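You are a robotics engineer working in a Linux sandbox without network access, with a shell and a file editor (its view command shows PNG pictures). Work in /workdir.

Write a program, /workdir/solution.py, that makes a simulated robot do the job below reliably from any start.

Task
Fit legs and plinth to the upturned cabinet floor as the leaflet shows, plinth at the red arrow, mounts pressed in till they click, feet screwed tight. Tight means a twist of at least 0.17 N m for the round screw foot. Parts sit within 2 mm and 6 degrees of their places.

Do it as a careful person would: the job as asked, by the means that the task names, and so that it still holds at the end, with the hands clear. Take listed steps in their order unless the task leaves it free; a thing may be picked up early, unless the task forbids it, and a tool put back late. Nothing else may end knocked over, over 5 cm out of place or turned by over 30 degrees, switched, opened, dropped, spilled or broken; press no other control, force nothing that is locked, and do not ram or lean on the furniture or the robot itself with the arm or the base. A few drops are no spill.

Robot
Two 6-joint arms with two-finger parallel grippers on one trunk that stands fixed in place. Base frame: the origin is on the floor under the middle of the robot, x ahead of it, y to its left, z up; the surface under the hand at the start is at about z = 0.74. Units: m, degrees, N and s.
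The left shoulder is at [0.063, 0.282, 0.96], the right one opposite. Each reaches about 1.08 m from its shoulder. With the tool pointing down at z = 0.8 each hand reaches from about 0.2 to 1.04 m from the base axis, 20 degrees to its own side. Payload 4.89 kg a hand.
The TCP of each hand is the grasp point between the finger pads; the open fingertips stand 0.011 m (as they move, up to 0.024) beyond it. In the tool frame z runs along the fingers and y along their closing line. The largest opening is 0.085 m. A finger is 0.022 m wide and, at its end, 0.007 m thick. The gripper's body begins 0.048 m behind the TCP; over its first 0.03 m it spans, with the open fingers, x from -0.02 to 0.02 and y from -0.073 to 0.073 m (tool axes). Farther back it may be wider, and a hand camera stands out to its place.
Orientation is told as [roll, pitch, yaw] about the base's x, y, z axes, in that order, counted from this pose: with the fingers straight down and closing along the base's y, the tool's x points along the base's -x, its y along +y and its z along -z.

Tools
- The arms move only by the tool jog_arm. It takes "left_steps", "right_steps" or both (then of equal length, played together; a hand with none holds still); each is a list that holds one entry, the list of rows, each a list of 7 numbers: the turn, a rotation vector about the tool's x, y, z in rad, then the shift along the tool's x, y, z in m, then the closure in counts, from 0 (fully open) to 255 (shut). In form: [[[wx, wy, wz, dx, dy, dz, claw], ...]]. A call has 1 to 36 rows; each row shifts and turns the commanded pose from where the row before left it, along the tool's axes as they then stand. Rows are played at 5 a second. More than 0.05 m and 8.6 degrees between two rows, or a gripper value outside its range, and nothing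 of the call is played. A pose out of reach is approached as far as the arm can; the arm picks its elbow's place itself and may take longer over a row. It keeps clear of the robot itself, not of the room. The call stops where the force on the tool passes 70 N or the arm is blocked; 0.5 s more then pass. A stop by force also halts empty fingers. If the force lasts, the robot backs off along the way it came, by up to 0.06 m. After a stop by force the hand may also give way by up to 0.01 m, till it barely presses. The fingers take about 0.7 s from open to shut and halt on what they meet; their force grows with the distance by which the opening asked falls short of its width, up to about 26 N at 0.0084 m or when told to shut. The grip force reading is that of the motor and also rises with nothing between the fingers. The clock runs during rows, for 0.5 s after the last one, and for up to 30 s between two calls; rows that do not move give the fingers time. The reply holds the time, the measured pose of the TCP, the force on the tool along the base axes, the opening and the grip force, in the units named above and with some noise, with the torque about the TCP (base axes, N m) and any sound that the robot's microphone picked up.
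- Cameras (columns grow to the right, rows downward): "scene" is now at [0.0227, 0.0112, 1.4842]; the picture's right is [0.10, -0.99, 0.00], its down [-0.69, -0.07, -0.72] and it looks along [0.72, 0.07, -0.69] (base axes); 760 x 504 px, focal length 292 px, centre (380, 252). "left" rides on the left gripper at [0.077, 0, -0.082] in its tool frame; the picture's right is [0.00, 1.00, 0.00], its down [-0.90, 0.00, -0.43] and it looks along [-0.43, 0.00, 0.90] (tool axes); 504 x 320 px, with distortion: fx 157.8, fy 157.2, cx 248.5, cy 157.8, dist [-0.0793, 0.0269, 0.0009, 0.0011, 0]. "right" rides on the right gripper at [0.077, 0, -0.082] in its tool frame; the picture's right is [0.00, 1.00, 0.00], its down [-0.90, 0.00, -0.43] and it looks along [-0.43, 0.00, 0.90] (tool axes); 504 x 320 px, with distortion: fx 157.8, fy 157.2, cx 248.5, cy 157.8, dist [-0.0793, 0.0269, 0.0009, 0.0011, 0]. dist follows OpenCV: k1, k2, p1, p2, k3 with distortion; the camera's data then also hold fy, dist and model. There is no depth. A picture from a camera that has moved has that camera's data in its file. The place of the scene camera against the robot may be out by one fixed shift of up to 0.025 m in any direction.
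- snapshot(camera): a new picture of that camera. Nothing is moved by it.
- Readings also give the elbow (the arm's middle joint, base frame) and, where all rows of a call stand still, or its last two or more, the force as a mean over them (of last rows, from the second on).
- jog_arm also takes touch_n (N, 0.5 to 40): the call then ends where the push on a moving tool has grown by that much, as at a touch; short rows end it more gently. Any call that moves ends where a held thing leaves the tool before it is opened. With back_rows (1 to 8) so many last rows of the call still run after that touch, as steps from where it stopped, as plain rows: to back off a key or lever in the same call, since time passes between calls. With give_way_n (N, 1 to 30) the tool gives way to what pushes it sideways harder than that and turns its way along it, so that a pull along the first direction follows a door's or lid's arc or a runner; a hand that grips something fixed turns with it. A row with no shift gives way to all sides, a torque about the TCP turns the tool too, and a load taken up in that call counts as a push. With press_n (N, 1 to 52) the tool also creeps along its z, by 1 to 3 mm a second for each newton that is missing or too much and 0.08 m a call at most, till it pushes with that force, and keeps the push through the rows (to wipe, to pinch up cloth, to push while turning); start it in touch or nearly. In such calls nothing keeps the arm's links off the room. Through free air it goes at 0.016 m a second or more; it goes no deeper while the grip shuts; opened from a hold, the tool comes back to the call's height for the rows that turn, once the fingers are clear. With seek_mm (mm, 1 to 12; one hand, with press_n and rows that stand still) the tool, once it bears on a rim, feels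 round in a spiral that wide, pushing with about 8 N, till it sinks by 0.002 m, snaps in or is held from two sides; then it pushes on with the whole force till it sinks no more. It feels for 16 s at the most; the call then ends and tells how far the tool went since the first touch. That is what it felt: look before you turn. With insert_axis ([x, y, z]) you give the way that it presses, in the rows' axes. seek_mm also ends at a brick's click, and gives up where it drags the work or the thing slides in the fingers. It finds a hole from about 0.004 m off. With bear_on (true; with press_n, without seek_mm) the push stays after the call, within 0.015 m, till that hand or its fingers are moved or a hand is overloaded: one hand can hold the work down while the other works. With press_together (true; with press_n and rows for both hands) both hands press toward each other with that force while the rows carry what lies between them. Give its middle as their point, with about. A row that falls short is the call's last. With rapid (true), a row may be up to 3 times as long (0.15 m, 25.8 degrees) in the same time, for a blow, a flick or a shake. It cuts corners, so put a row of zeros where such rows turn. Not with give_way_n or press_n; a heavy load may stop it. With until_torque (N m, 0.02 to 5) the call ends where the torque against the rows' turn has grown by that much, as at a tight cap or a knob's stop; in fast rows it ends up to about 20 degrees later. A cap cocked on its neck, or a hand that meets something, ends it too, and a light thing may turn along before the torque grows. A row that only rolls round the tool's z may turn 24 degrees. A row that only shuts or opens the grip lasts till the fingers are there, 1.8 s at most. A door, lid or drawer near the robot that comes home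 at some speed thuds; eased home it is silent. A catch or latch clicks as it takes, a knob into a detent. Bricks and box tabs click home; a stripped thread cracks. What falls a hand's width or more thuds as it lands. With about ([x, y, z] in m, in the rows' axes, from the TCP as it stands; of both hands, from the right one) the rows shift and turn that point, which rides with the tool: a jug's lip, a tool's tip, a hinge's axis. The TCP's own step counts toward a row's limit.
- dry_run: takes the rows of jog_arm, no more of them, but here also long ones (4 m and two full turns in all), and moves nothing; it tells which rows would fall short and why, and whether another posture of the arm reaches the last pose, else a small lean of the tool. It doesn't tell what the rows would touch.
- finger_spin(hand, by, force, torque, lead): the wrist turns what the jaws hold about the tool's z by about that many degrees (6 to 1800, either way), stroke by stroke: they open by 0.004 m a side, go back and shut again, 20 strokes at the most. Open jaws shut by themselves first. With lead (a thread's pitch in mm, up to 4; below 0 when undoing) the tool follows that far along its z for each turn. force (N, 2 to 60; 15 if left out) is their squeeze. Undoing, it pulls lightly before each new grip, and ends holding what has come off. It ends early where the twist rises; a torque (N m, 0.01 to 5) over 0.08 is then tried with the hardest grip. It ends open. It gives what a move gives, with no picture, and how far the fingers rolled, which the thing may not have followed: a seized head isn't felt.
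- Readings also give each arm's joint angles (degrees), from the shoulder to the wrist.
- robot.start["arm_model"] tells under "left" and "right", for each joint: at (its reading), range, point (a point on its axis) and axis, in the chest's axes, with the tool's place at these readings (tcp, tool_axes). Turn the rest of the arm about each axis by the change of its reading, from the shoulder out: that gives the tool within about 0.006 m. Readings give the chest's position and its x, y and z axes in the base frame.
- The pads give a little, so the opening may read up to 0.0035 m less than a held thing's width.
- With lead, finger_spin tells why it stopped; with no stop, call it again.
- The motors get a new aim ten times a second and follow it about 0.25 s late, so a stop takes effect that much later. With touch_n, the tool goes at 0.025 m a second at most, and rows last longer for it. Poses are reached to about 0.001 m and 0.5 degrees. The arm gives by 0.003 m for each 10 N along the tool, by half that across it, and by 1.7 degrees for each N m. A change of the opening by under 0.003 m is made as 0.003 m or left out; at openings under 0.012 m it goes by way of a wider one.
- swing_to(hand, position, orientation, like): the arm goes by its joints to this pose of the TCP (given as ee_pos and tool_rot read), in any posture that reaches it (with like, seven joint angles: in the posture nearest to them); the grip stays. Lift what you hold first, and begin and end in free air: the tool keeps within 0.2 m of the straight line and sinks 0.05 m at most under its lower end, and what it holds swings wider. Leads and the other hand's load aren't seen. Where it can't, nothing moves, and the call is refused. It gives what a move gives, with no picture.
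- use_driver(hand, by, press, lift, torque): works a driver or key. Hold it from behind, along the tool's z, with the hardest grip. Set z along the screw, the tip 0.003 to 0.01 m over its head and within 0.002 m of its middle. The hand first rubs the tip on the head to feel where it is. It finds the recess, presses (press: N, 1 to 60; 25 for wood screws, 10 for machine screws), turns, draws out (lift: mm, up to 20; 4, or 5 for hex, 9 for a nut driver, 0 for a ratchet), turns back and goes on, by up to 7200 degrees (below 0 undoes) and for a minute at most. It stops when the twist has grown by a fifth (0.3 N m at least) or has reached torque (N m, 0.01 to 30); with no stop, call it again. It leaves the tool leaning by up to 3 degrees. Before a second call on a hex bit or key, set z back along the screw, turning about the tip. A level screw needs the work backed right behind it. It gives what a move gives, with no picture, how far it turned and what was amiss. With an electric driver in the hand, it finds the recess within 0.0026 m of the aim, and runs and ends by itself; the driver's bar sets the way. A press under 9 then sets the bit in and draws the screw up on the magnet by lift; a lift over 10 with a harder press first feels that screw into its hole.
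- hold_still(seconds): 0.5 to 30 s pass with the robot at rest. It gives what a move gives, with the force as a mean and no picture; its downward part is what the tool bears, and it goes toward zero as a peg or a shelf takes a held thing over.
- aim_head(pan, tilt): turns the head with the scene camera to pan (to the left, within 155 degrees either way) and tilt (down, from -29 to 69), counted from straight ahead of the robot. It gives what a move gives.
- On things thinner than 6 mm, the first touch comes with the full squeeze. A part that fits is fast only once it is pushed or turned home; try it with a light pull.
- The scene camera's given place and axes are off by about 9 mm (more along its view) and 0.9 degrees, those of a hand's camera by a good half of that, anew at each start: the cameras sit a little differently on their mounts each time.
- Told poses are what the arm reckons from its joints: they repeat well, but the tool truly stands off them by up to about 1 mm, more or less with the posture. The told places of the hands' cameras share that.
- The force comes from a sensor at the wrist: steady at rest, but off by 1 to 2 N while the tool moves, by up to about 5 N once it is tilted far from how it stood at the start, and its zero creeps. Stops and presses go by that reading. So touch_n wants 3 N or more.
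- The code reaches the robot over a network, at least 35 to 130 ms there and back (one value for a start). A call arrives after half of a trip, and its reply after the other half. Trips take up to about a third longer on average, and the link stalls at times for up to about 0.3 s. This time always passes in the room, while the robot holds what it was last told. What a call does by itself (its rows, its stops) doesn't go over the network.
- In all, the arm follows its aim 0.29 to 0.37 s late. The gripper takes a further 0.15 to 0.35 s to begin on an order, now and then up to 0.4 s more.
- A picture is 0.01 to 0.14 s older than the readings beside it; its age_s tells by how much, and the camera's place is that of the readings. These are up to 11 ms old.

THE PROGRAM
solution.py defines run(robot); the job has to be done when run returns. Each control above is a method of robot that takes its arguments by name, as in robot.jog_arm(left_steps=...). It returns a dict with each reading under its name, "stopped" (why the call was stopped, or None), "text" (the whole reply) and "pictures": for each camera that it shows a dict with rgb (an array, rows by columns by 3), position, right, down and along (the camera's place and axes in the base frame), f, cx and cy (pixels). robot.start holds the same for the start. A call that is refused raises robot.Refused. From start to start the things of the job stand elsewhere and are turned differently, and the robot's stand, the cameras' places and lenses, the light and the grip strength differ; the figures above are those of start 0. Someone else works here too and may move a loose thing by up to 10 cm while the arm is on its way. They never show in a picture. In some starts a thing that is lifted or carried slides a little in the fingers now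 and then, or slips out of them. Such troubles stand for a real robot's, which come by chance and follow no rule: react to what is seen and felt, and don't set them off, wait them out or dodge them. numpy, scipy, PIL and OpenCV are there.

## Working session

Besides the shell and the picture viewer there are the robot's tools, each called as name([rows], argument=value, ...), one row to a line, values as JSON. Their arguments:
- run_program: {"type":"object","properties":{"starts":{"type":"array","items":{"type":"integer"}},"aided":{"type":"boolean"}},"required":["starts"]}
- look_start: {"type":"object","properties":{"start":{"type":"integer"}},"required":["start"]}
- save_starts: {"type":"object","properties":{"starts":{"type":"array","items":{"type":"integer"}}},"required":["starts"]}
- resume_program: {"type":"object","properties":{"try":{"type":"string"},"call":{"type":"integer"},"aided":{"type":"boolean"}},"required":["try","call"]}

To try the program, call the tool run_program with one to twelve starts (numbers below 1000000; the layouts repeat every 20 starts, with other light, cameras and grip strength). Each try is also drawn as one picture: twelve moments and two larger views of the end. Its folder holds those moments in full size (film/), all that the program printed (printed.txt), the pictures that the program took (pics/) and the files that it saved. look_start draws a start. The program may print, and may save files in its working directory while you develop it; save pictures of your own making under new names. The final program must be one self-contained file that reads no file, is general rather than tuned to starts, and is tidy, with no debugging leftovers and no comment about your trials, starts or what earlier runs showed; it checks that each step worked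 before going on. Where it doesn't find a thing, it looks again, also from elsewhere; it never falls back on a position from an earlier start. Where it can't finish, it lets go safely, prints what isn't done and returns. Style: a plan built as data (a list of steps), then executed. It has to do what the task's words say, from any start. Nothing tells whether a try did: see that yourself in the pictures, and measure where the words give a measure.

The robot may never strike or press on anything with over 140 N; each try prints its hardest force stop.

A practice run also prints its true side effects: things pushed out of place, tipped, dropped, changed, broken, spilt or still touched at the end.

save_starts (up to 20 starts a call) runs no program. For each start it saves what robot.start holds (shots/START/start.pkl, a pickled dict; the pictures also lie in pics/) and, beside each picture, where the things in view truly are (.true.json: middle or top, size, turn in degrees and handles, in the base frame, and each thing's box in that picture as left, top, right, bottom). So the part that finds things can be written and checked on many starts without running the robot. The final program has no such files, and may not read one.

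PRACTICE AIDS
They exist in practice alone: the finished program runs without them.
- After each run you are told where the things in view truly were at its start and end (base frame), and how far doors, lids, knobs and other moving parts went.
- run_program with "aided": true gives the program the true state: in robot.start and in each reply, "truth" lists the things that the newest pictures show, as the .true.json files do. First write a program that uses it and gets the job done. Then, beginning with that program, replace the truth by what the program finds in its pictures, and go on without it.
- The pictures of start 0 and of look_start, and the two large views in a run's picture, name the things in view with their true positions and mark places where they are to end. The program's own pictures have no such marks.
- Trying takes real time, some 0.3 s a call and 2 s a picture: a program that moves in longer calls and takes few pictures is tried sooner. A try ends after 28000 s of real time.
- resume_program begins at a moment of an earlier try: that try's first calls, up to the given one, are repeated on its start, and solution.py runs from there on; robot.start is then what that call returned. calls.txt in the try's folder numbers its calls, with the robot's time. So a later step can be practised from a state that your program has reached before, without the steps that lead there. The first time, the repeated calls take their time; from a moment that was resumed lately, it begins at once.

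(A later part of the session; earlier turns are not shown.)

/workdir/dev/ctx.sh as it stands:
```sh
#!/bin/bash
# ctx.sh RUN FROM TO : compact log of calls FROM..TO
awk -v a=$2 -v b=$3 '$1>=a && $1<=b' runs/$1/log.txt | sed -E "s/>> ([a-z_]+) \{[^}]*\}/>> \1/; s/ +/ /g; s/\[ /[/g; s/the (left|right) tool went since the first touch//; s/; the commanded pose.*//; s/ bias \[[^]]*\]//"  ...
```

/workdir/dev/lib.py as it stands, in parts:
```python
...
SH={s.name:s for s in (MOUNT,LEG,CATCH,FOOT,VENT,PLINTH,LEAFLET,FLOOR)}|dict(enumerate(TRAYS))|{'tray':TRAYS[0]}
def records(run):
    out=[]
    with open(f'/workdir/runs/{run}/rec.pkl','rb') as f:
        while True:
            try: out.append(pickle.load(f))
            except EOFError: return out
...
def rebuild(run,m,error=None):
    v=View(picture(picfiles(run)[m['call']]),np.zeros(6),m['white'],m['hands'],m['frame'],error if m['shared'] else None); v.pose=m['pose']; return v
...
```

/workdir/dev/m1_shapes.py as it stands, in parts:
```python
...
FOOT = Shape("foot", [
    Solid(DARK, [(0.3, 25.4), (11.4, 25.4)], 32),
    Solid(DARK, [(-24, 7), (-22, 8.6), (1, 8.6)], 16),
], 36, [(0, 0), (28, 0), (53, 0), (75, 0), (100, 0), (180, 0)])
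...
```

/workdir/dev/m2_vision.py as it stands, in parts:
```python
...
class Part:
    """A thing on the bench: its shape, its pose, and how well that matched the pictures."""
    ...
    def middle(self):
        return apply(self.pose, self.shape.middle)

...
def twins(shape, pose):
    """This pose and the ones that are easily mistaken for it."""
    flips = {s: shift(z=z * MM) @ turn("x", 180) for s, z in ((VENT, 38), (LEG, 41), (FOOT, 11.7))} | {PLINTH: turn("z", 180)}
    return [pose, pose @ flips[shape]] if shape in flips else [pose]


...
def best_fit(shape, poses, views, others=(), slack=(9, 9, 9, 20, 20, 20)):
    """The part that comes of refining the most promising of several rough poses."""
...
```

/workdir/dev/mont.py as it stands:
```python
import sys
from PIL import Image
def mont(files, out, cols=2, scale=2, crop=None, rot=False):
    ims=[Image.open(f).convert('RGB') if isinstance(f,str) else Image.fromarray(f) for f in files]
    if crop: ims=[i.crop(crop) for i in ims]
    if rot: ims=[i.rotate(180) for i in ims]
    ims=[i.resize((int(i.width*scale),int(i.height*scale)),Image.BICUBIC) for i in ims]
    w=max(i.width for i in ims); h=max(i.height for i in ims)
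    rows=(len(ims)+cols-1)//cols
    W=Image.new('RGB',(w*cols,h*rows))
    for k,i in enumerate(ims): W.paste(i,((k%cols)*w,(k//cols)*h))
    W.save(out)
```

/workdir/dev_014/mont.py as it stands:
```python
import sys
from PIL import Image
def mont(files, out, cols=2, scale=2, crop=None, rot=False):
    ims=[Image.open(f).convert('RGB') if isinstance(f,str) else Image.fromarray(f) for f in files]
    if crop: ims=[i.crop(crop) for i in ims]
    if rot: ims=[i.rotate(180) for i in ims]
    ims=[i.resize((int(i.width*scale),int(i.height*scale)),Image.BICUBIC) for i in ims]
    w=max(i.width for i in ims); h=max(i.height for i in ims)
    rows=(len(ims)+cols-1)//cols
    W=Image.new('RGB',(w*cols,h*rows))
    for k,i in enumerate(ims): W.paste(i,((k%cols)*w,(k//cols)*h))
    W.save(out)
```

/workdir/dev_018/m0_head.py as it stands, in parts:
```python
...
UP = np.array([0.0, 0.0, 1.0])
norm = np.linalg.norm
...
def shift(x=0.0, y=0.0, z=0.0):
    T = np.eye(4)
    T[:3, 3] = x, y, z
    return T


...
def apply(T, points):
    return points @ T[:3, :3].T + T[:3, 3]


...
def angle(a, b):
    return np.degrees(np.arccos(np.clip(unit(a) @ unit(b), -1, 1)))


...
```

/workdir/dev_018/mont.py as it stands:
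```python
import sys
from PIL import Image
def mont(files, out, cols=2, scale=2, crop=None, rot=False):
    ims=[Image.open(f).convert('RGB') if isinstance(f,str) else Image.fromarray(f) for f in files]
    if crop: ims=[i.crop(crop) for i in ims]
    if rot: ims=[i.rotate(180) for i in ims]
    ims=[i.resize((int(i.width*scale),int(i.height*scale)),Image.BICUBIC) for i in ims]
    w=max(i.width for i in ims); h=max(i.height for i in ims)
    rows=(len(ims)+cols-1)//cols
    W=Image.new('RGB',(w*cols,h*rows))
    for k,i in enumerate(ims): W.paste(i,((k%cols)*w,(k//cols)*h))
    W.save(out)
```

```bash
cd /workdir && echo 130; dev/ctx.sh 019_start130 1120 1390 250 | grep -v 'follow'; echo; echo 134; dev/ctx.sh 019_start134 650 870 250
```

```text
130
1121 2075.2 stroke right span 120 free 1690 turned 120 F0 [-0.2 -0.6 0.5] F [1.9 3.1 1.2] T [0.46 -0.12 -0.02] gap 50.7 twist -0.03 lean 15 
1125 2087.1 stroke right span 120 free 1570 turned 120 F0 [0. -0.4 0.4] F [1.3 3.5 1.4] T [0.66 -0.01 0.01] gap 50.3 twist -0.00 lean 15 
1129 2099.7 stroke right span 120 free 1450 turned 120 F0 [-0.9 -0.6 1. ] F [3.4 4.4 0.2] T [0.54 -0.36 0.02] gap 51.1 twist -0.00 lean 15 
1133 2111.8 stroke right span 120 free 1330 turned 120 F0 [-0.2 -1. 0.8] F [3.6 4. 0.4] T [0.52 -0.23 0. ] gap 50.7 twist -0.02 lean 15 
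1137 2124.5 stroke right span 120 free 1210 turned 120 F0 [-0.2 -1. 2.4] F [3.7 3.9 1.2] T [0.66 -0.35 0.04] gap 50.7 twist 0.01 lean 15 
1141 2136.3 stroke right span 120 free 1090 turned 120 F0 [-0.4 -0.5 -0.3] F [4.6 3.9 -0.4] T [0.61 -0.24 0.01] gap 51.1 twist -0.02 lean 15 
1145 2148.4 stroke right span 120 free 970 turned 120 F0 [1.5 -0.9 0.4] F [3.9 4.4 1.5] T [0.52 -0.26 0. ] gap 51.1 twist -0.03 lean 15 
1149 2160.6 stroke right span 120 free 850 turned 120 F0 [-0.4 -0.4 0.2] F [3.8 4.5 1.5] T [0.68 -0.3 0.03] gap 50.3 twist -0.00 lean 15 
1153 2172.7 stroke right span 120 free 730 turned 120 F0 [0.3 -0.5 2.7] F [3.8 5.4 0.8] T [0.68 -0.2 0.01] gap 51.1 twist -0.03 lean 15 
1157 2184.7 stroke right span 120 free 610 turned 120 F0 [0.6 -0.4 3.2] F [4.3 2.7 1.2] T [0.39 -0.39 0.03] gap 51.1 twist 0.01 lean 15 
1161 2196.6 stroke right span 120 free 490 turned 120 F0 [0.7 -0.6 -0.3] F [4.5 4. 0.1] T [0.47 -0.41 0.05] gap 50.3 twist 0.02 lean 15 
1165 2208.6 stroke right span 120 free 370 turned 120 F0 [0.9 -0.2 2.4] F [4.4 4.9 -0.3] T [0.53 -0.28 0. ] gap 51.1 twist -0.04 lean 15 
1169 2220.9 stroke right span 120 free 250 turned 120 F0 [-0.2 -0.3 0.5] F [4. 4.4 0.5] T [0.48 -0.33 0.02] gap 51.1 twist -0.01 lean 15 
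1173 2232.7 stroke right span 120 free 130 turned 120 F0 [0.8 -0.6 2.5] F [4.3 2.6 0.6] T [0.5 -0.31 0.04] gap 50.3 twist 0.02 lean 15 
1180 2252.6 >> jog_arm ['heard: pop']
1181 2253.7 >> hold_still ['heard: snap']
1198 2271.7 >> jog_arm ['heard: pop']
1199 2272.8 >> hold_still ['heard: snap']
1201 2274.9 stroke right span 120 free 10 turned 131 F0 [0. -0.1 2.5] F [-3.5 -4.3 5.1] T [-0.15 0.06 0.61] gap 51.1 twist 0.62 lean 15 -0.00 0.08 0.16 0.20 0.22 0.23 0.24 0.26 0.28 0.25 0.26 0.62
1205 2281.0 >> jog_arm ['right hand out of reach, approached as far as the arm can: row 5 (row 5: joint 3 at its end (1 is at the shoulder); short by 0.005 m and 0.0 degrees)']
1205 2281.0 !! fit a mount has sprung out
1205 2281.0 RECOVER
1225 2307.3 PRESS_MOUNTS
1228 2319.3 push [-0. -0. -50.] 38 short 32.5 F [-0.2 -0.3 2.8] T [0. 0.14 -0.01] gap 9.4 
1234 2338.4 push [-0. -0. -50.] 38 short 30.8 F [-0.4 -1.2 4. ] T [0.22 0.1 0.05] gap 10.1 
1238 2349.5 push [-0. -0. -50.] 38 short 31.5 F [-0.3 -1.6 3.8] T [0.14 0.13 0.03] gap 10.1 
1243 2360.8 push [-0. -0. -50.] 38 short 30.6 F [-1. -0.6 4. ] T [0.13 0.07 0.06] gap 10.1 
1244 2361.8 FIT foot 1 setbacks 1
1252 2370.9 confirm 0.44 2 [0.2 0.4 0.3] [2.4 0.9 0. ] err [1.5 1.3 0.7] tilt 2.6/0 yaw 59/115.0
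1252 2370.9 SCREW
1260 2386.3 take, last match 0.43 err [1.7 1.1 0. ] tilt 0.0/0 yaw -91/-91.0
1266 2395.8 took [-0. 1. -0.6] [-0.4 -0.2 -0.2] F [0.4 -0.5 2.8] T [0.11 0. 0.04] gap 50.3 want 50.8
1270 2400.2 stroke right span 120 free -110 turned 4 F0 [0.4 -0.5 2.8] F [-1.2 -0.4 3.6] T [0.07 0.07 0.47] gap 50.3 twist 0.47 lean 15 0.22 0.47
1274 2406.9 FIT plinth 1 setbacks 0
1274 2406.9 choose right [930.3 -283.4 748.8] [-0. 0. -87.6] 0.47 (0, -126, 0)
1281 2416.2 inspect 0.58 [930.1 -283.4 749.3] [-0.1 0.1 -87.6] moved 0.4 err [1.6 1.7 0.1] tilt 0.1/0 yaw -88/-88.0
1281 2416.2 grasp [0. 0. 52.4] [0. 0. 0.] tool [930.2 -283.4 801.7] [-0.1 0.1 -87.6] gap 27
1285 2421.9 take, last match 0.80 err [1.6 1.7 0.1] tilt 0.1/0 yaw -88/-88.0
1287 2426.4 took [-0.3 0.1 0.1] [0.1 -0.1 0.1] F [0.1 -0.5 -0.3] T [0.12 0.06 0.01] gap 16.0 want 16.0
1289 2430.1 load plinth 3.10
1305 2456.6 gauge 0.56 [0.6 0.1 0. ] [-0. 0.1 -0. ] gap 16.0 z 1002 err [-0.3 0.2 0.5] tilt 40.0/40 yaw -180/180.0
1310 2469.3 seat 0.77 floor [0.8 0.4 0. ] 0.0 host [0. 0. 0.] -0.0 tool right [707.4 29.7 884.5] [-0.1 -0.2 -91. ] err [-0.1 -1.1 6.2] tilt 0.1/0 yaw -91/-91.0
1316 2480.7 push [-0. -0. -33.4] 4 short 12.2 F [0.3 0. -3.4] T [0.03 0.04 -0.02] gap 16.0 [-0.3 -0.3 5.8] [-0.3 0.2 0. ]
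1317 2482.6 push [-0. -0. -18.2] 12 short 18.1 F [0.2 0. -2.7] T [0.09 0.02 -0.02] gap 16.0 [-0.5 -0.5 5.7] [-0.3 0.3 0. ]
1318 2484.4 push [-0. -0. -18.1] 12 short 18.1 F [-0.7 0.4 -0.9] T [-0.36 0. -0.02] gap 16.0 [-0.6 -0.5 5.7] [-0.3 0.3 0. ]
1319 2486.6 push [0. 0. 31.3] 14 short 0.0 F [-0.8 -0.4 -3.7] T [0.09 -0.13 -0.02] gap 16.0 [-0.3 -0.4 37.2] [-0.3 0.2 0. ]
1319 2486.6 !! insert the plinth does not go in
1319 2486.6 RECOVER
1322 2491.1 push [0. 0. 30.] 15 short 0.0 F [0.6 0. -3.8] T [0.04 0.08 0. ] gap 16.0 [-0.3 -0.4 67.1] [-0.3 0.2 0. ]
1341 2520.9 FIT plinth 1 setbacks 1
1358 2551.4 gauge 0.56 [1.2 0.1 5.1] [0. -0.2 0. ] gap 16.0 z 1042 err [-0.6 -0.2 0.7] tilt 50.0/50 yaw 180/180.0
1363 2564.2 seat 0.76 floor [0.2 0.5 0. ] -0.1 host [0. 0. 0.] -0.0 tool right [708. 27.9 890.1] [0. 0.2 -91. ] err [-0.4 0.4 0.7] tilt 0.0/0 yaw -91/-91.0
1369 2576.6 push [-0. -0. -33.7] 4 short 7.5 F [0.2 -0.9 -2.9] T [0.17 0.03 0.02] gap 16.0 [0.3 0.5 0.8] [-0. -0.1 -0. ]
1369 2576.6 inserted
1373 2582.1 confirm 0.78 1 [0.8 0.4 -0.2] [-0.1 -0.3 -0. ] err [-0.8 -0.1 0.1] tilt 0.3/0 yaw -91/-91.0
1373 2582.1 TRUE_UP
1389 2604.1 plinth 0.91 5 [0.3 1.3 0.3] [0. 0.1 0.2] middle [0.4 1.3 0.3] truth [('plinth', array([0.1, -120. , 59. ]), 0), ('h vent', array([-275.8, 103.2, 24. ]), 0)]

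134
 655 1101.6 take, last match 0.50 err [2.7 -3.3 -0.6] tilt 27.8/0 yaw -133/-91.0
 662 1110.9 took [-0.1 -0.3 -0.4] [-0.1 -0. -0.1] F [-1.6 1.4 0.7] T [-0.31 0.05 -0.14] gap 50.8 want 50.8
 667 1121.2 !! fetch the foot is caught in something
 667 1121.2 RECOVER
 688 1147.2 follow True 5 0.90 [0.1 0.1 0. ] [0. 0. 0.3]
 688 1147.2 SEARCH
 701 1163.8 update [('vent', 0.38, 777, 397), ('foot', 0.61, 661, -309), ('foot', 0.54, 689, -222), ('foot', 0.53, 681, 536), ('plinth', 0.52, 791, -192), ('foot', 0.49, 684, 438)] missing []
 701 1163.8 FIT foot 4 setbacks 1
 701 1163.8 choose right [689.4 -221.9 774.2] [-3.1 0.7 -0.1] 0.54 (-98, -78, 89.3)
 709 1182.6 inspect 0.41 [688.8 -221. 775.2] [-0.1 0.1 0. ] moved 1.7 err [-2.2 2. 0.9] tilt 0.1/0 yaw 0/-88.0
 709 1182.6 grasp [0. -1.1 14.9] [0. 7. -90.] tool [689.9 -221.1 790.1] [-0.1 7. -10. ] gap 62
 714 1189.0 take, last match 0.46 err [-2. 1.6 0.6] tilt 0.5/0 yaw 0/-88.0
 717 1194.8 took [0.1 -0.6 -0.6] [0.1 -0.1 -0.2] F [-0.5 -0.2 0.8] T [0. -0.08 -0.03] gap 50.0 want 50.8
 719 1198.4 load foot 1.10
 734 1219.0 gauge 0.55 [-0.8 0.4 1.8] [-1.3 -0.4 -0.7] gap 50.0 z 912 err [-0.4 0.4 -0.1] tilt 49.0/50 yaw -147/127.0
 737 1222.4 seat 0.35 floor [-0.2 0.6 0. ] -0.2 host [0.4 -1. 0. ] 1.0 tool right [592.5 231. 937.8] [-1.1 7.1 -153.7] err [-0.2 -0.4 0.4] tilt 0.4/1 yaw -143/128.0
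 743 1232.9 push [-0. -0. -25.7] 8 short 9.3 F [-0.9 -0.4 1. ] T [-0.03 -0.08 -0.03] gap 50.0 [0.2 -0. 11.7] [0.5 -0.1 0.1]
 743 1232.9 inserted
 747 1238.4 confirm 0.67 1 [0.1 0.6 12.1] [-0.7 -2.8 -0.5] err [-0.3 -0.2 0.7] tilt 2.9/0 yaw -144/128.0
 747 1238.4 SCREW
 751 1242.6 follow True 1 0.82 [0.2 0.2 0. ] [0. 0. -0.]
 751 1242.6 take, last match 0.82 err [-1.3 1.6 -0. ] tilt 0.0/0 yaw -94/-94.0
 757 1251.2 took [-0.4 -0. 0. ] [0.3 0.2 -0.4] F [-0.3 -1. 0. ] T [0.13 -0.03 0. ] gap 50.0 want 50.8
 759 1261.4 stroke right span 330 free 2050 turned 330 F0 [-0.3 -1. 0. ] F [-0.5 -0.3 0.4] T [0.01 0.02 0. ] gap 50.0 twist -0.00 lean 7 
 765 1285.0 stroke right span 330 free 1720 turned 330 F0 [-0.3 -0.7 2.6] F [-2. 0.9 0.6] T [0.09 0.19 0. ] gap 51.2 twist -0.00 lean 7 
 771 1307.7 stroke right span 330 free 1390 turned 330 F0 [-0.7 -0.5 3. ] F [0.3 -0.5 0.2] T [0.01 0. 0. ] gap 50.8 twist 0.00 lean 7 
 777 1330.5 stroke right span 330 free 1060 turned 330 F0 [-0.2 -0.9 2.3] F [-0.2 -0.5 -0.4] T [0.05 0.12 0.01] gap 50.4 twist 0.01 lean 7 
 783 1353.5 stroke right span 330 free 730 turned 330 F0 [-0.1 -0.6 2.3] F [-2. -0.5 0.3] T [-0.08 0.24 0.01] gap 51.2 twist 0.01 lean 7 
 789 1376.2 stroke right span 330 free 400 turned 330 F0 [-0.8 -0.8 0. ] F [-1.8 -0.5 0.1] T [0.07 0.12 0. ] gap 50.8 twist -0.00 lean 7 
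 797 1402.0 >> jog_arm ['heard: pop']
 798 1403.1 >> hold_still ['heard: snap']
 820 1424.9 stroke right span 330 free 70 turned 187 F0 [-1. -0.1 0. ] F [-2. -2.8 4.8] T [-0.26 0.04 0.54] gap 50.4 twist 0.54 lean 7 0.04 0.11 0.15 0.21 0.22 0.22 0.27 0.27 0.29 0.28 0.29 0.29 0.54
 824 1431.7 !! fit a mount has sprung out
 824 1431.7 RECOVER
 842 1452.8 follow True 5 0.91 [0.2 -0.3 0. ] [0. 0. -0.]
 842 1452.8 PRESS_MOUNTS
 847 1468.5 push [-0. -0. -50.] 38 short 30.6 F [-2. 1.2 3. ] T [-0.14 0.01 0.01] gap 10.0 
 851 1479.0 push [-0. -0. -50.] 38 short 29.6 F [-1.5 0.3 3. ] T [-0.07 0.11 -0.03] gap 10.0 
 855 1489.9 push [-0. -0. -50.] 38 short 29.5 F [0.4 0.5 2.8] T [0.02 0.11 0.01] gap 10.0 
 859 1500.1 push [-0. -0. -50.] 38 short 29.4 F [-1.2 0.7 2.9] T [0. 0.09 -0.02] gap 10.0 
 860 1501.2 FIT foot 4 setbacks 2
 862 1502.3 confirm 0.34 1 [-0. 0.1 -0.1] [-0. 0.2 0.1] err [0.3 0.3 0.6] tilt 0.2/0 yaw -144/127.0
 862 1502.3 SCREW
 866 1512.3 follow True 1 0.80 [0.4 0.1 0. ] [0. 0. 0.]
 866 1512.3 take, last match 0.80 err [-0.7 1.4 -0. ] tilt 0.0/0 yaw -94/-94.0
```

```bash
cd /workdir && echo 133; dev/ctx.sh 019_start133 195 270 220; dev/ctx.sh 019_start133 350 420 220;  dev/ctx.sh 019_start133 900 1000 220; dev/ctx.sh 019_start133 1270 1560 220
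```

```text
133
 202 331.6 gauge 0.56 [4.5 0.5 9.7] [0.6 9. 1.9] gap 41.6 z 913 err [0.8 -1.6 -0.3] tilt 50.4/50 yaw 87/90.0
 206 341.0 seat 0.57 floor [-0.1 -0.7 0. ] 0.4 host [-0. -0. 0.] 0.0 tool right [610.3 -70.3 859.4] [0.2 -2. -0.6] err [1.4 -0.7 0.4] tilt 0.3/1 yaw -92/-91.0
 211 348.7 push [-0. -0. -24.9] 8 short 17.7 F [-0.5 0.5 0.1] T [-0.05 -0.1 -0.05] gap 41.6 [0.5 0.5 8.7] [0. -0.3 0.3]
 212 355.0 >> jog_arm [': [0.0009, 0.002, 0.0002]', 'stopped in row 2 (right hand): it sank and bears again, or is held from two sides
 213 356.5 push [0. 0. 16.7] 14 short 0.0 F [-0.1 0. -0.7] T [-0.02 -0.04 0.02] gap 41.6 [-1.5 0.8 25.8] [-0.6 -0.7 1. ]
 213 356.5 !! insert the mount does not go in
 213 356.5 RECOVER
 216 360.7 push [0. 0. 30.] 15 short 0.0 F [-0.3 0. -0.3] T [-0.02 -0.06 0. ] gap 41.6 [-1.9 0.4 55.5] [-0.6 -0.8 1. ]
 237 389.4 follow True 5 0.93 [0.4 -0.2 0. ] [0. 0. -0.4]
 237 389.4 FIT mount 2 setbacks 1
 252 415.8 gauge 0.45 [1.2 -0. -0.4] [0.1 3.8 -1. ] gap 41.6 z 919 err [0.8 -1.5 0.1] tilt 51.0/51 yaw 68/69.0
 256 424.5 seat 0.65 floor [0.1 -0.2 0. ] 0.4 host [0. 0. 0.] 0.0 tool right [609.9 -70.6 859.9] [0.7 -5.5 -1.9] err [1.6 -0.7 1.1] tilt 0.3/1 yaw -93/-92.0
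 261 433.1 push [-0. -0. -25.] 8 short 10.5 F [0.2 1. 1. ] T [-0.13 -0.09 0.02] gap 41.6 [-0.3 0.4 1.4] [0.2 -0.1 0.1]
 262 438.3 >> jog_arm ['heard: snap']
 262 438.3 push [-0. -0. -32.] 38 short 20.2 F [3. 0.9 1.1] T [-0.09 -0.1 0.03] gap 41.6 [-0.2 2. -10.4] [0.1 -0.4 0.1]
 262 438.3 inserted
 264 443.2 FIT mount 1 setbacks 0
 264 443.2 choose left [566.9 482.9 757.1] [25.1 -13.9 -161.5] 0.59 (-98, 92, 1.2)
 355 584.0 gauge 0.69 [-0.9 -0.3 0.6] [-1.5 -1.2 -2.8] gap 27.9 z 916 err [0.4 -0.1 -0.6] tilt 51.4/50 yaw -179/180.0
 358 591.7 seat 0.50 floor [-0. -0.4 0. ] -0.1 host [-0.4 -0.1 0. ] -0.0 tool left [787.5 119.6 905.9] [-1.3 1. -5.3] err [-0.2 -0.4 -0.6] tilt 0.3/1 yaw -2/-5.0
 363 599.6 push [-0. -0. -34.3] 8 short 25.3 F [0.6 2.4 1. ] T [0.14 -0.01 0. ] gap 27.9 [-0. 1.4 15. ] [0.6 -0.1 0.1]
 364 601.4 push [-0. -0. -27.4] 12 short 27.5 F [0.1 3. 0.9] T [0.14 0.09 0.03] gap 27.9 [-0. 1.5 15.1] [0.6 0.2 -0. ]
 365 602.9 push [0. 0. 18.9] 14 short 0.0 F [0.2 0.4 -0.4] T [-0.07 0.01 -0.02] gap 27.9 [0.1 0.2 33.2] [0.2 0.2 -0. ]
 365 602.9 !! insert the leg does not go in
 365 602.9 RECOVER
 367 606.0 push [0. 0. 30.] 15 short 0.0 F [0.2 0.2 -0.4] T [-0.03 0.02 -0.01] gap 27.9 [-0.1 0.5 63.6] [0.2 0.2 -0. ]
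 392 640.1 follow True 5 0.93 [0.4 -0.4 0. ] [0. 0. 0.3]
 392 640.1 FIT leg 4 setbacks 1
 411 668.9 gauge 0.71 [-0. -0.3 4. ] [1. 0.3 0.9] gap 27.9 z 920 err [0.1 0.2 -1.2] tilt 50.6/50 yaw -159/-160.0
 414 675.8 seat 0.57 floor [0.6 -0.6 0. ] -0.4 host [-0.7 0.2 0. ] 0.2 tool left [616.6 125.8 911.6] [-0.7 1. -4.4] err [-0.2 -1.2 -0.8] tilt 0.2/1 yaw -2/-4.0
 419 683.9 push [-0. -0. -33.7] 8 short 23.6 F [0. 1.8 0.4] T [0.08 0.02 0.01] gap 27.9 [-0.2 1.5 13.8] [0.2 0. 0.3]
 420 687.8 push [-0. -0. -26.2] 12 short 11.1 F [0.4 0.6 1. ] T [0.01 0.02 0.01] gap 27.9 [-0.2 1.8 -1.3] [0.5 -0.1 0.5]
 420 687.8 inserted
 909 1526.1 stroke left span 340 free 10 turned 127 F0 [0.1 0.8 0. ] F [-2.4 3. 2.7] T [0.1 0.25 0.43] gap 50.8 twist 0.43 lean 0 -0.04 0.19 0.22 0.24 0.25 0.27 0.27 0.28 0.29 0.28 0.29 0.43
 913 1532.5 FIT foot 2 setbacks 0
 913 1532.5 choose right [686.2 -318.2 772.4] [12. 2.7 -104.9] 0.48 (98, 92, 89.3)
 922 1547.7 inspect 0.44 [684.8 -318.1 774.3] [-0.1 0.1 0.1] moved 3.3 err [-0.2 -2.1 -0. ] tilt 0.1/0 yaw 0/-92.0
 922 1547.7 grasp [0. 0. 14.9] [0. 0. -90.] tool [684.8 -318.1 789.2] [-0.1 0.1 -9.9] gap 62
 927 1554.5 take, last match 0.55 err [-0.3 -2. 0.1] tilt 1.0/0 yaw 1/-92.0
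 933 1563.0 took [-0.7 0.5 -0.2] [0.1 -0.1 0.1] F [-0.5 1. 3.5] T [-0.18 -0.04 0.02] gap 50.8 want 50.8
 934 1564.9 >> jog_arm ['stopped in row 7 (right hand): the held thing left the tool
 935 1566.9 !! push the foot slipped out of the fingers
 935 1566.9 RECOVER
 954 1591.0 follow True 5 0.90 [0.8 -1.5 0. ] [0. 0. 0.3]
 954 1591.0 SEARCH
 967 1607.6 update [('foot', 0.56, 673, 488), ('plinth', 0.56, 788, -296), ('foot', 0.56, 683, -317)] missing ['vent']
 967 1607.6 FIT foot 2 setbacks 1
 967 1607.6 choose right [683.6 -317.9 774.4] [-0.9 2. 3.2] 0.56 (98, 92, 89.3)
 974 1623.0 inspect 0.43 [683.9 -317.5 774.7] [-0.1 0.1 -0.1] moved 0.7 err [-0.1 -1.5 0.4] tilt 0.2/0 yaw -0/-88.0
 974 1623.0 grasp [0. 0. 14.9] [0. 0. -90.] tool [684. -317.5 789.7] [-0.1 0.2 9.9] gap 62
 979 1629.6 take, last match 0.52 err [-0.2 -1.5 0.4] tilt 1.2/0 yaw 0/-88.0
 985 1637.7 took [0. 0.2 -0.4] [0.2 -0. 0.4] F [-1.2 0.4 3.7] T [-0.1 -0.12 0. ] gap 50.4 want 50.8
 987 1641.3 load foot 0.30
1344 2223.0 update [] missing ['vent']
1344 2223.0 !! fetch no vent is to be found
1344 2223.0 RECOVER
1362 2250.1 follow True 5 0.88 [-0. -0.1 0. ] [0. 0. 0.]
1362 2250.1 FIT vent 1 setbacks 1
1362 2250.1 SURVEY
1438 2338.9 update [('vent', 0.37, 828, 311)] missing []
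1438 2338.9 choose left [826.8 311. 753.6] [2.5 -6.4 175.5] 0.37 (0, -126, 54)
1446 2356.0 inspect 0.45 [826.9 313.4 753.6] [0.3 -6.6 175.7] moved 1.6 err [1.1 -1.7 0.5] tilt 6.6/7 yaw 176/176.0
1446 2356.0 grasp [0. 0. 38.2] [0. 0. 0.] tool [831.3 313.2 791.6] [-0.3 6.6 -4.3] gap 33
1451 2362.5 take, last match 0.48 err [1.1 -1.7 0.5] tilt 6.6/7 yaw 176/176.0
1457 2370.4 took [-0.4 -0.8 0.1] [0.4 -0.1 0.2] F [1.4 0.4 0.9] T [-0.07 0.2 0. ] gap 22.1 want 21.8
1459 2374.0 load vent 0.70
1473 2394.2 gauge 0.45 [0.7 -1. 1. ] [-0. 0.1 0.6] gap 22.1 z 940 err [-0.7 -0.3 -1.4] tilt 60.0/60 yaw -0/0.0
1477 2404.5 seat 0.65 floor [0.3 -0.1 0. ] -0.3 host [-0.1 0.2 0. ] -0.0 tool left [564.1 30.7 953.2] [-0.2 0.1 87.9] err [1.1 -0.1 4.4] tilt 0.3/0 yaw -93/-92.0
1482 2412.0 push [-0. -0. -62.] 4 short 54.0 F [0.9 1.4 0.5] T [-0.03 0.09 -0.03] gap 22.1 [-0. -0.2 47. ] [0.2 -0.2 0.1]
1483 2413.5 push [0. 0. 18.] 14 short 0.0 F [0.4 0.3 -0.9] T [-0.05 0.08 -0.04] gap 22.1 [-0.1 -0.6 64.8] [-0.3 0.3 0.1]
1488 2419.4 push [-0. -0. -61.3] 4 short 53.0 F [0.7 2.8 0.9] T [-0.03 0.17 -0.04] gap 22.1 [-0.2 1. 46.7] [0.2 -0.1 0. ]
1489 2420.9 push [0. 0. 18.3] 14 short 0.0 F [0.6 0.2 -1. ] T [-0.04 0.1 -0.03] gap 22.1 [0.3 0.9 64.8] [0.3 -0.2 0.1]
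1494 2425.8 push [-0. -0. -62.3] 4 short 62.1 F [0.4 0.7 0.3] T [-0.12 0.05 -0.03] gap 22.1 [0.6 -1.8 54.8] [0.2 0.2 0.1]
1495 2427.0 push [0. 0. 10.2] 14 short 0.0 F [0.3 0.4 -0.7] T [-0.07 0.06 -0.03] gap 22.1 [0.4 -1.1 64.9] [0.2 0.3 0.1]
1500 2433.0 push [-0. -0. -61.5] 4 short 54.6 F [1. 0.6 0.7] T [-0.1 0.08 -0.02] gap 22.1 [2.5 0.3 48.1] [0.2 -0.2 0. ]
1501 2434.4 push [0. 0. 16.9] 14 short 0.0 F [0.9 0.6 -0.8] T [-0.1 0.14 -0.02] gap 22.1 [2.8 -0.4 64.7] [0.1 -0.2 0.1]
1507 2447.5 push [-0. -0. -61.4] 4 short 10.3 F [0.7 0.1 0.7] T [-0.07 0.12 0.02] gap 22.1 [-2.7 0.9 3.9] [0.1 -0.3 0. ]
1508 2449.3 push [-0. -0. -16.3] 12 short 16.6 F [0.6 0.1 1.9] T [-0.17 0.08 0.01] gap 22.1 [-2.5 1. 4.2] [0.1 -0. -0.1]
1509 2451.0 push [-0. -0. -16.6] 12 short 16.5 F [1. 0.1 1.6] T [-0.14 0.16 0.01] gap 22.1 [-2.5 0.8 4.1] [0.1 -0. -0.1]
1510 2454.3 push [0. 0. 60.9] 14 short 0.0 F [0.6 0. -0.6] T [-0.01 0.1 -0.03] gap 22.1 [-2.7 0.5 64.8] [-0. 0.3 -0.1]
1510 2454.3 !! insert the vent does not go in
1510 2454.3 RECOVER
1530 2482.0 follow True 5 0.87 [-0.3 0.9 0. ] [0. 0. 0.3]
1530 2482.0 FIT vent 1 setbacks 2
1545 2506.1 gauge 0.29 [-0.3 0.2 9.1] [-0.1 -0.7 -0.2] gap 22.1 z 945 err [-0.2 1. 0.2] tilt 39.8/40 yaw -0/0.0
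1549 2516.2 seat 0.70 floor [0.6 -0.2 0. ] -0.3 host [0.1 0.6 0. ] -0.1 tool left [564.8 30.8 962.2] [0.1 0.2 88. ] err [0.5 0.3 1.2] tilt 0.5/0 yaw -92/-92.0
1554 2524.5 push [-0. -0. -62.1] 4 short 48.2 F [0.8 0.9 -0.8] T [0.04 0.12 0. ] gap 22.1 [-1.8 -0.2 41.1] [0.2 0.5 -0.1]
1555 2532.0 push [-0. -0. -53.5] 12 short 13.1 F [1. 0. 0.5] T [-0.02 0.11 -0.01] gap 22.1 [-1. 0.4 0.7] [0.1 0.1 -0.1]
1555 2532.0 inserted
1559 2537.4 confirm 0.41 1 [0.9 -0.6 0.7] [-0.8 -0.2 0.2] err [0.5 -1.8 1.1] tilt 0.9/0 yaw -93/-92.0
1559 2537.4 TRUE_UP
```

```bash
cd /workdir && echo 134; dev/ctx.sh 019_start134 475 540 220; echo 135; dev/ctx.sh 019_start135 1085 1170 220; echo 138;  dev/ctx.sh 019_start138 610 635 220; dev/ctx.sh 019_start138 770 830 220; echo 136;  dev/ctx.sh 019_start136 700 830 220
```

```text
134
 483 812.7 gauge 0.52 [-2.2 0.3 0.9] [1.1 -0.3 3.2] gap 28.0 z 919 err [0.4 -0.9 -0.7] tilt 48.7/50 yaw 178/91.0
 486 820.2 seat 0.46 floor [0.5 -0.2 0. ] -0.1 host [-0.5 -0. 0. ] 0.0 tool left [593.1 230.6 907.8] [1.3 0.5 -0.4] err [0. 0.6 -0.6] tilt 0.3/1 yaw -4/-90.0
 491 828.7 push [-0. -0. -34.] 8 short 24.5 F [-0.3 -2.1 0. ] T [-0.2 -0.15 -0.05] gap 28.0 [1.4 -0.8 14.5] [-0.5 -0.6 -0.2]
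 492 830.6 push [-0. -0. -26.9] 12 short 26.9 F [-0.1 -2. -0.1] T [-0.21 -0.14 -0.04] gap 28.0 [1.4 -0.9 14.5] [-0.7 -0.6 -0. ]
 493 832.6 push [-0. -0. -26.9] 12 short 26.8 F [0. -0.2 -0.6] T [-0.11 -0.06 -0.04] gap 28.0 [1.6 -0.9 14.4] [-0.6 -0.6 -0.3]
 494 834.0 push [0. 0. 19.6] 14 short 0.0 F [-1.1 0.3 -1.6] T [0. -0.13 -0.02] gap 28.0 [0.2 0.1 33.5] [-0.2 0. 0.2]
 494 834.0 !! insert the leg does not go in
 494 834.0 RECOVER
 496 837.3 push [0. 0. 30.] 15 short 0.0 F [-1.1 0.4 -1.8] T [-0.03 -0.11 -0.05] gap 28.0 [0.2 -0.6 64.3] [-0.2 0. 0.2]
 516 864.7 follow True 5 0.93 [-0.3 0.3 0. ] [0. 0. -0.1]
 516 864.7 FIT leg 1 setbacks 1
 531 890.5 gauge 0.58 [-0.1 0. -1.1] [0.1 0.2 0.3] gap 28.0 z 920 err [-0. -0. 0.6] tilt 48.8/50 yaw -162/110.0
 534 897.6 seat 0.44 floor [0.1 -0.1 0. ] 0.1 host [-0.4 0. 0. ] 0.1 tool left [594. 231.4 906.5] [1.2 0. -0.2] err [0.3 0.3 0.2] tilt 0.1/1 yaw -4/-90.0
 538 904.8 push [-0. -0. -33.6] 8 short 25.2 F [-0.4 -2.2 -0.1] T [-0.2 -0.12 -0.03] gap 28.0 [1.4 -1.3 15.6] [-0.6 -0.4 -0.3]
 539 912.0 >> jog_arm [': [0.0005, -0.0014, -0.0147]', 'stopped in row 2 (left hand): it sank and bears again, or is held from two sides
 539 912.0 inserted
135
1089 1951.6 took [-0.8 0.3 0.1] [-0.1 -0.3 -0.1] F [1.3 1.2 0.9] T [-0.16 0.04 0.03] gap 22.1 want 21.8
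1091 1955.3 load vent 1.40
1105 1976.0 gauge 0.35 [4. 1.4 0. ] [-0. 0.5 0.1] gap 22.1 z 942 err [-3. 2.1 4. ] tilt 49.8/50 yaw -179/0.0
1109 1986.5 seat 0.76 floor [0.7 -0.8 0. ] -0.0 host [-0.6 1.2 0. ] -0.0 tool left [560.4 136.9 952.4] [0.2 -0.8 89.8] err [-1.1 2.2 3.9] tilt 0.4/2 yaw 90/-90.0
1115 2001.5 push [-0. -0. -62.2] 4 short 12.4 F [0.4 1.4 1.8] T [-0.25 0.07 0.02] gap 22.1 [0.5 -0.4 5.3] [0.1 0.3 -0.1]
1116 2003.4 push [-0. -0. -17.7] 12 short 17.2 F [0.9 0.6 2.1] T [-0.26 0.12 0.02] gap 22.1 [0.2 -0.7 4.8] [0.3 0.5 0. ]
1117 2005.2 push [-0. -0. -17.2] 12 short 16.8 F [0.2 1.3 2.2] T [-0.16 0.15 -0.01] gap 22.1 [0.1 -0.8 4.4] [0. 0.5 0. ]
1118 2008.6 push [0. 0. 60.6] 14 short 0.0 F [0.9 1.3 -0.4] T [-0.15 0.12 -0.02] gap 22.1 [0.3 -0.2 65.1] [0.1 -0. 0. ]
1118 2008.6 !! insert the vent does not go in
1118 2008.6 RECOVER
1140 2040.9 follow True 5 0.87 [-0.7 0.8 0. ] [0. 0. 0.1]
1140 2040.9 FIT vent 1 setbacks 1
1157 2070.2 gauge 0.46 [2.5 -0.1 3.1] [0.1 -0.4 0.5] gap 22.1 z 972 err [-0.1 -0.7 1.8] tilt 49.9/50 yaw -160/20.0
1160 2074.7 seat 0.45 floor [-0.8 -0.2 0. ] -0.1 host [1.5 -0.2 0. ] -0.3 tool left [556.3 125.8 955.4] [-0. -0.1 -89.2] err [1.5 0.3 0.8] tilt 0.1/0 yaw -90/91.0
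1166 2090.2 push [-0. -0. -62.1] 4 short 8.3 F [1.7 1.2 2. ] T [-0.16 0.07 0.03] gap 22.1 [0.7 1.3 1.2] [0.3 -0. -0.2]
1166 2090.2 inserted
1170 2095.6 confirm 0.50 1 [0.3 1.9 -0.2] [1.2 -0.6 -0.3] err [-0.2 0.1 -0.4] tilt 1.3/0 yaw -91/90.0
1170 2095.6 TRUE_UP
138
 617 1030.2 inspect 0.52 [687.7 -414. 772.1] [27.2 3.8 -144.5] moved 6.3 err [2.7 -2.1 -1.5] tilt 27.5/0 yaw -144/-91.0
 617 1030.2 grasp [0. -2.3 14.6] [0. 15. -90.] tool [684.3 -410.7 786.2] [3.9 -12.2 -55.3] gap 62
 622 1038.0 take, last match 0.47 err [2.9 -2.1 -1. ] tilt 27.4/0 yaw -144/-91.0
 628 1047.4 took [0.2 -0.5 -0.5] [-0.2 0.2 0. ] F [-0.8 -2.8 0.5] T [-0.12 0.18 -0.04] gap 50.9 want 50.8
 633 1058.3 !! fetch the foot is caught in something
 633 1058.3 RECOVER
 770 1319.0 FIT foot 3 setbacks 0
 770 1319.0 choose right [657.9 -523.4 772.9] [1.4 -1.1 0.1] 0.62 (-98, 92, 89.3)
 781 1340.6 inspect 0.48 [659.1 -521.7 773.5] [0. 0. -0.] moved 2.0 err [-28.9 -108.7 -0.8] tilt 0.0/0 yaw -0/-90.0
 781 1340.6 grasp [0. 0. 14.9] [0. 0. -90.] tool [659.1 -521.7 788.5] [0. 0. 30.] gap 62
 787 1349.5 !! fetch the foot is no longer where it was
 787 1349.5 RECOVER
 807 1376.5 follow True 5 0.91 [-0.8 -0. 0. ] [0. 0. 0.4]
 807 1376.5 SEARCH
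 820 1395.8 update [('plinth', 0.78, 750, -396), ('vent', 0.29, 770, 200), ('foot', 0.46, 644, 266), ('foot', 0.52, 689, -416), ('foot', 0.3, 533, -469)] missing []
 820 1395.8 FIT foot 3 setbacks 1
 820 1395.8 choose left [644.5 266.5 773.4] [2.7 0.6 -144.9] 0.46 (-98, 92, 89.3)
 828 1413.8 inspect 0.51 [645. 266.9 773.6] [0. 0. 0.1] moved 0.6 err [-3. 1.9 0.3] tilt 0.0/4 yaw 0/34.0
 828 1413.8 grasp [0. 0. 14.9] [0. 0. -90.] tool [645. 266.9 788.6] [0. 0. -9.9] gap 62
136
 700 1161.4 >> jog_arm ['heard: thud', 'stopped in row 4 (right hand): the held thing left the tool
 701 1163.5 !! travel the catch slipped out of the fingers
 701 1163.5 RECOVER
 719 1188.1 follow True 5 0.87 [0.1 0.3 0. ] [0. 0. 0.3]
 719 1188.1 SEARCH
 733 1207.9 update [('vent', 0.39, 963, 294), ('foot', 0.59, 758, -479), ('plinth', 0.57, 849, -325), ('foot', 0.49, 747, 416), ('foot', 0.49, 777, 326), ('foot', 0.46, 772, -364), ('catch', 0.39, 794, 146)] missing []
 733 1207.9 FIT catch 1 setbacks 1
 733 1207.9 choose left [787.2 137.9 756.2] [6.1 12. 131.1] 0.39 (-98, -78, 49.6)
 740 1219.2 inspect 0.50 [786.9 138.1 756.5] [7.6 11.2 131. ] moved 0.2 err [1.4 0.2 -0.1] tilt 13.6/13 yaw 131/131.0
 740 1219.2 grasp [0. 2.2 25.7] [0. -7. -90.] tool [784.6 142.7 781.8] [-11.2 0.6 40.9] gap 50
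 745 1225.6 take, last match 0.56 err [1.4 0.3 -0.1] tilt 13.7/13 yaw 131/131.0
 750 1232.3 push [6.7 -8.6 -53.9] 7 short 4.6 F [-0.6 0.1 0.2] T [0.01 -0.09 0.02] gap 50.4 
 751 1233.6 !! take the fingers did not get round the part
 751 1233.6 RECOVER
 775 1263.2 follow True 5 0.89 [-0. -0.2 0. ] [0. 0. -0.4]
 775 1263.2 SEARCH
 792 1284.3 update [('vent', 0.39, 963, 294), ('foot', 0.59, 758, -479), ('plinth', 0.57, 849, -325), ('foot', 0.49, 747, 416), ('foot', 0.49, 777, 326), ('foot', 0.46, 772, -364), ('catch', 0.5, 794, 146)] missing []
 792 1284.3 FIT catch 1 setbacks 2
 792 1284.3 choose right [786.9 138. 756.5] [7.6 11.4 131.1] 0.50 (-98, -78, 49.6)
 802 1303.0 inspect 0.57 [787.2 138. 755.8] [7.6 9.7 131.4] moved 0.7 err [1.7 0.1 -0.8] tilt 12.3/12 yaw 131/131.0
 802 1303.0 grasp [0. 5.6 29.1] [0. 15. 90.] tool [782.6 140.6 785. ] [9.8 7.3 -137.3] gap 50
 807 1310.5 take, last match 0.43 err [1.6 0. -0.6] tilt 12.4/12 yaw 131/131.0
 813 1319.3 took [0.5 -0.1 0.5] [0. 0.4 0.1] F [0. 0.3 0.7] T [-0.04 -0.01 -0.02] gap 39.2 want 38.6
 815 1323.0 load catch 0.70
 830 1350.7 gauge 0.57 [0.1 -0.1 -1.2] [-0.9 -0.5 -0.4] gap 38.8 z 914 err [-0.5 -1. 0.7] tilt 52.9/53 yaw -109/-109.0
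```

```bash
cd /workdir && for r in runs/01[2-9]_start*; do [ -f $r/log.txt ] && echo "$r took $(grep -c ' took ' $r/log.txt) gauge $(grep -c ' gauge [0-9]' $r/log.txt) : $(grep -E 'slipped out|fell from' $r/log.txt | awk '{printf "%s/%s/%s ", $1,$4,$6}') | slides: $(grep ' gauge [0-9]' $r/log.txt | sed -E 's/\[ +/[/' | awk '{gsub(/[\[\]]/,""); if ($7>3.5) printf "%s ", $7}')"; done
```

```text
runs/013_start101 took 9 gauge 0 :  | slides: 
runs/013_start106 took 6 gauge 0 :  | slides: 
runs/013_start107 took 6 gauge 0 :  | slides: 
runs/013_start115 took 6 gauge 0 :  | slides: 
runs/014_start101 took 11 gauge 0 :  | slides: 
runs/014_start106 took 20 gauge 0 :  | slides: 
runs/014_start107 took 5 gauge 0 :  | slides: 
runs/014_start110 took 4 gauge 0 : 215/travel/mount  | slides: 
runs/014_start112 took 18 gauge 0 :  | slides: 
runs/014_start115 took 9 gauge 0 :  | slides: 
runs/014_start118 took 19 gauge 0 : 1054/travel/foot  | slides: 
runs/014_start119 took 22 gauge 0 :  | slides: 
runs/015_start106 took 1 gauge 1 :  | slides: 
runs/016_start106 took 9 gauge 9 :  | slides: 
runs/016_start107 took 10 gauge 10 :  | slides: 
runs/016_start112 took 10 gauge 10 :  | slides: 
runs/016_start119 took 9 gauge 9 :  | slides: 
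runs/017_start106 took 2 gauge 1 :  | slides: 
runs/018_start120 took 21 gauge 17 :  | slides: 
runs/018_start121 took 22 gauge 19 :  | slides: 4.9 5.4 
runs/018_start122 took 24 gauge 20 :  | slides: 7. 6.7 
runs/018_start123 took 22 gauge 19 :  | slides: 
runs/018_start124 took 25 gauge 20 : 454/travel/leg 535/travel/leg  | slides: 24. 13.2 5.3 
runs/018_start125 took 22 gauge 20 :  | slides: 5. 8.5 12.4 3.7 3.8 
runs/018_start128 took 22 gauge 18 : 264/travel/mount 504/travel/leg 1781/travel/foot 1782/travel/foot  | slides: 
runs/018_start129 took 18 gauge 20 :  | slides: 5.2 13.9 
runs/019_start130 took 26 gauge 18 : 313/travel/leg  | slides: 5.1 
runs/019_start131 took 22 gauge 17 :  | slides: 
runs/019_start133 took 23 gauge 21 : 935/push/foot  | slides: 9.7 10.1 4. 9.1 
runs/019_start134 took 26 gauge 18 :  | slides: 
runs/019_start135 took 22 gauge 17 :  | slides: 7.5 
runs/019_start136 took 25 gauge 20 : 435/travel/leg 580/travel/catch 701/travel/catch  | slides: 9.3 
runs/019_start137 took 13 gauge 18 : 113/travel/mount 580/travel/mount 1022/gauge/mount 1128/travel/mount  | slides: 9.1 4. 
runs/019_start138 took 26 gauge 17 :  | slides: 
```

```bash
cd /workdir && cat > /tmp/a.py <<'E'
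from lib import *
for run in sorted(os.listdir('/workdir/runs')):
    if run[:3] not in ('018','019'): continue
    for r in records(run):
        if r['kind']=='inspect' and r['shape']=='foot':
            T=[t for t in r['truth'] if t['name'].endswith('foot')]
            p=Part(FOOT,r['after'])
            if not T: continue
            t=min(T,key=lambda t:norm(p.middle-t['centre']))
            if norm(p.middle-t['centre'])>.02: continue
            tilt=angle(p.pose[:3,2],UP)
            if tilt<1 and t['tilt']<6 : continue
            V=[rebuild(run,m) for m in r['views']]; others=[Part(SH[n],q) for n,q in r['things']]
            f=best_fit(FOOT,[p.pose,r['before']],V,others)
            disc = FOOT.solids[0].frame[:3, 3]
            l=best_fit(FOOT, twins(FOOT, shift(*(apply(f.pose, disc) - disc))), V, others, (9, 9, 9, 0.3, 0.3, 1))
            print(run,r['call'],'true %d used %.0f free %.0f'%(t['tilt'],tilt,angle(f.pose[:3,2],UP)),'score %.2f level %.2f ratio %.2f'%(f.score,l.score,l.score/f.score),'z %.0f %.0f true %.0f'%(f.middle[2]*1e3,l.middle[2]*1e3,t['centre'][2]*1e3))
E
dev/py /tmp/a.py
```

```text
018_start120 706 true 2 used 5 free 5 score 0.54 level 0.48 ratio 0.90 z 768 767 true 767
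018_start120 807 true 3 used 5 free 5 score 0.56 level 0.48 ratio 0.85 z 768 767 true 767
018_start120 948 true 2 used 5 free 5 score 0.58 level 0.50 ratio 0.85 z 767 767 true 767
018_start121 727 true 3 used 9 free 8 score 0.58 level 0.46 ratio 0.79 z 765 767 true 767
018_start121 826 true 0 used 4 free 4 score 0.58 level 0.49 ratio 0.85 z 769 768 true 768
018_start121 928 true 0 used 4 free 4 score 0.60 level 0.51 ratio 0.86 z 758 758 true 758
018_start122 613 true 0 used 3 free 3 score 0.55 level 0.50 ratio 0.90 z 768 768 true 768
018_start122 713 true 0 used 3 free 3 score 0.60 level 0.54 ratio 0.90 z 759 759 true 758
018_start122 934 true 0 used 3 free 3 score 0.47 level 0.44 ratio 0.92 z 768 768 true 767
018_start122 986 true 53 used 52 free 52 score 0.54 level 0.24 ratio 0.44 z 767 787 true 766
018_start123 684 true 3 used 3 free 3 score 0.55 level 0.51 ratio 0.93 z 768 767 true 767
018_start123 790 true 3 used 5 free 5 score 0.56 level 0.49 ratio 0.87 z 767 767 true 767
018_start123 895 true 2 used 5 free 5 score 0.59 level 0.48 ratio 0.81 z 768 768 true 767
018_start123 1082 true 3 used 6 free 6 score 0.50 level 0.39 ratio 0.79 z 768 767 true 767
018_start124 784 true 0 used 3 free 3 score 0.61 level 0.52 ratio 0.86 z 768 768 true 768
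018_start124 883 true 0 used 3 free 3 score 0.55 level 0.50 ratio 0.91 z 767 767 true 767
018_start124 1084 true 3 used 5 free 5 score 0.54 level 0.48 ratio 0.90 z 768 767 true 767
018_start125 727 true 0 used 4 free 4 score 0.50 level 0.39 ratio 0.79 z 768 767 true 767
018_start125 829 true 0 used 4 free 4 score 0.43 level 0.33 ratio 0.78 z 768 768 true 767
018_start125 933 true 0 used 5 free 4 score 0.50 level 0.42 ratio 0.84 z 768 767 true 767
018_start125 983 true 53 used 52 free 52 score 0.63 level 0.27 ratio 0.43 z 765 780 true 766
018_start128 826 true 0 used 4 free 4 score 0.60 level 0.52 ratio 0.86 z 759 759 true 758
018_start128 893 true 2 used 3 free 3 score 0.55 level 0.49 ratio 0.89 z 767 766 true 767
018_start128 998 true 2 used 5 free 5 score 0.56 level 0.44 ratio 0.80 z 768 767 true 767
018_start129 881 true 0 used 15 free 3 score 0.43 level 0.39 ratio 0.91 z 768 768 true 768
018_start129 1038 true 0 used 17 free 17 score 0.42 level 0.39 ratio 0.94 z 755 758 true 758
018_start129 1315 true 3 used 5 free 5 score 0.52 level 0.42 ratio 0.80 z 767 767 true 767
018_start129 1493 true 53 used 36 free 36 score 0.25 level 0.16 ratio 0.64 z 760 777 true 766
018_start129 1542 true 53 used 51 free 51 score 0.54 level 0.15 ratio 0.28 z 765 782 true 766
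018_start129 1597 true 53 used 51 free 51 score 0.35 level 0.10 ratio 0.29 z 765 786 true 766
018_start129 1657 true 53 used 53 free 51 score 0.33 level 0.12 ratio 0.38 z 764 789 true 766
018_start129 1706 true 52 used 51 free 51 score 0.54 level 0.18 ratio 0.33 z 756 772 true 757
019_start130 1054 true 53 used 53 free 53 score 0.44 level 0.21 ratio 0.49 z 756 768 true 757
019_start133 1080 true 71 used 71 free 71 score 0.53 level 0.13 ratio 0.24 z 764 755 true 762
019_start134 649 true 0 used 28 free 28 score 0.50 level 0.39 ratio 0.78 z 767 768 true 768
019_start134 1100 true 0 used 31 free 30 score 0.48 level 0.39 ratio 0.81 z 767 768 true 768
019_start138 617 true 0 used 27 free 28 score 0.52 level 0.46 ratio 0.88 z 767 768 true 768
```

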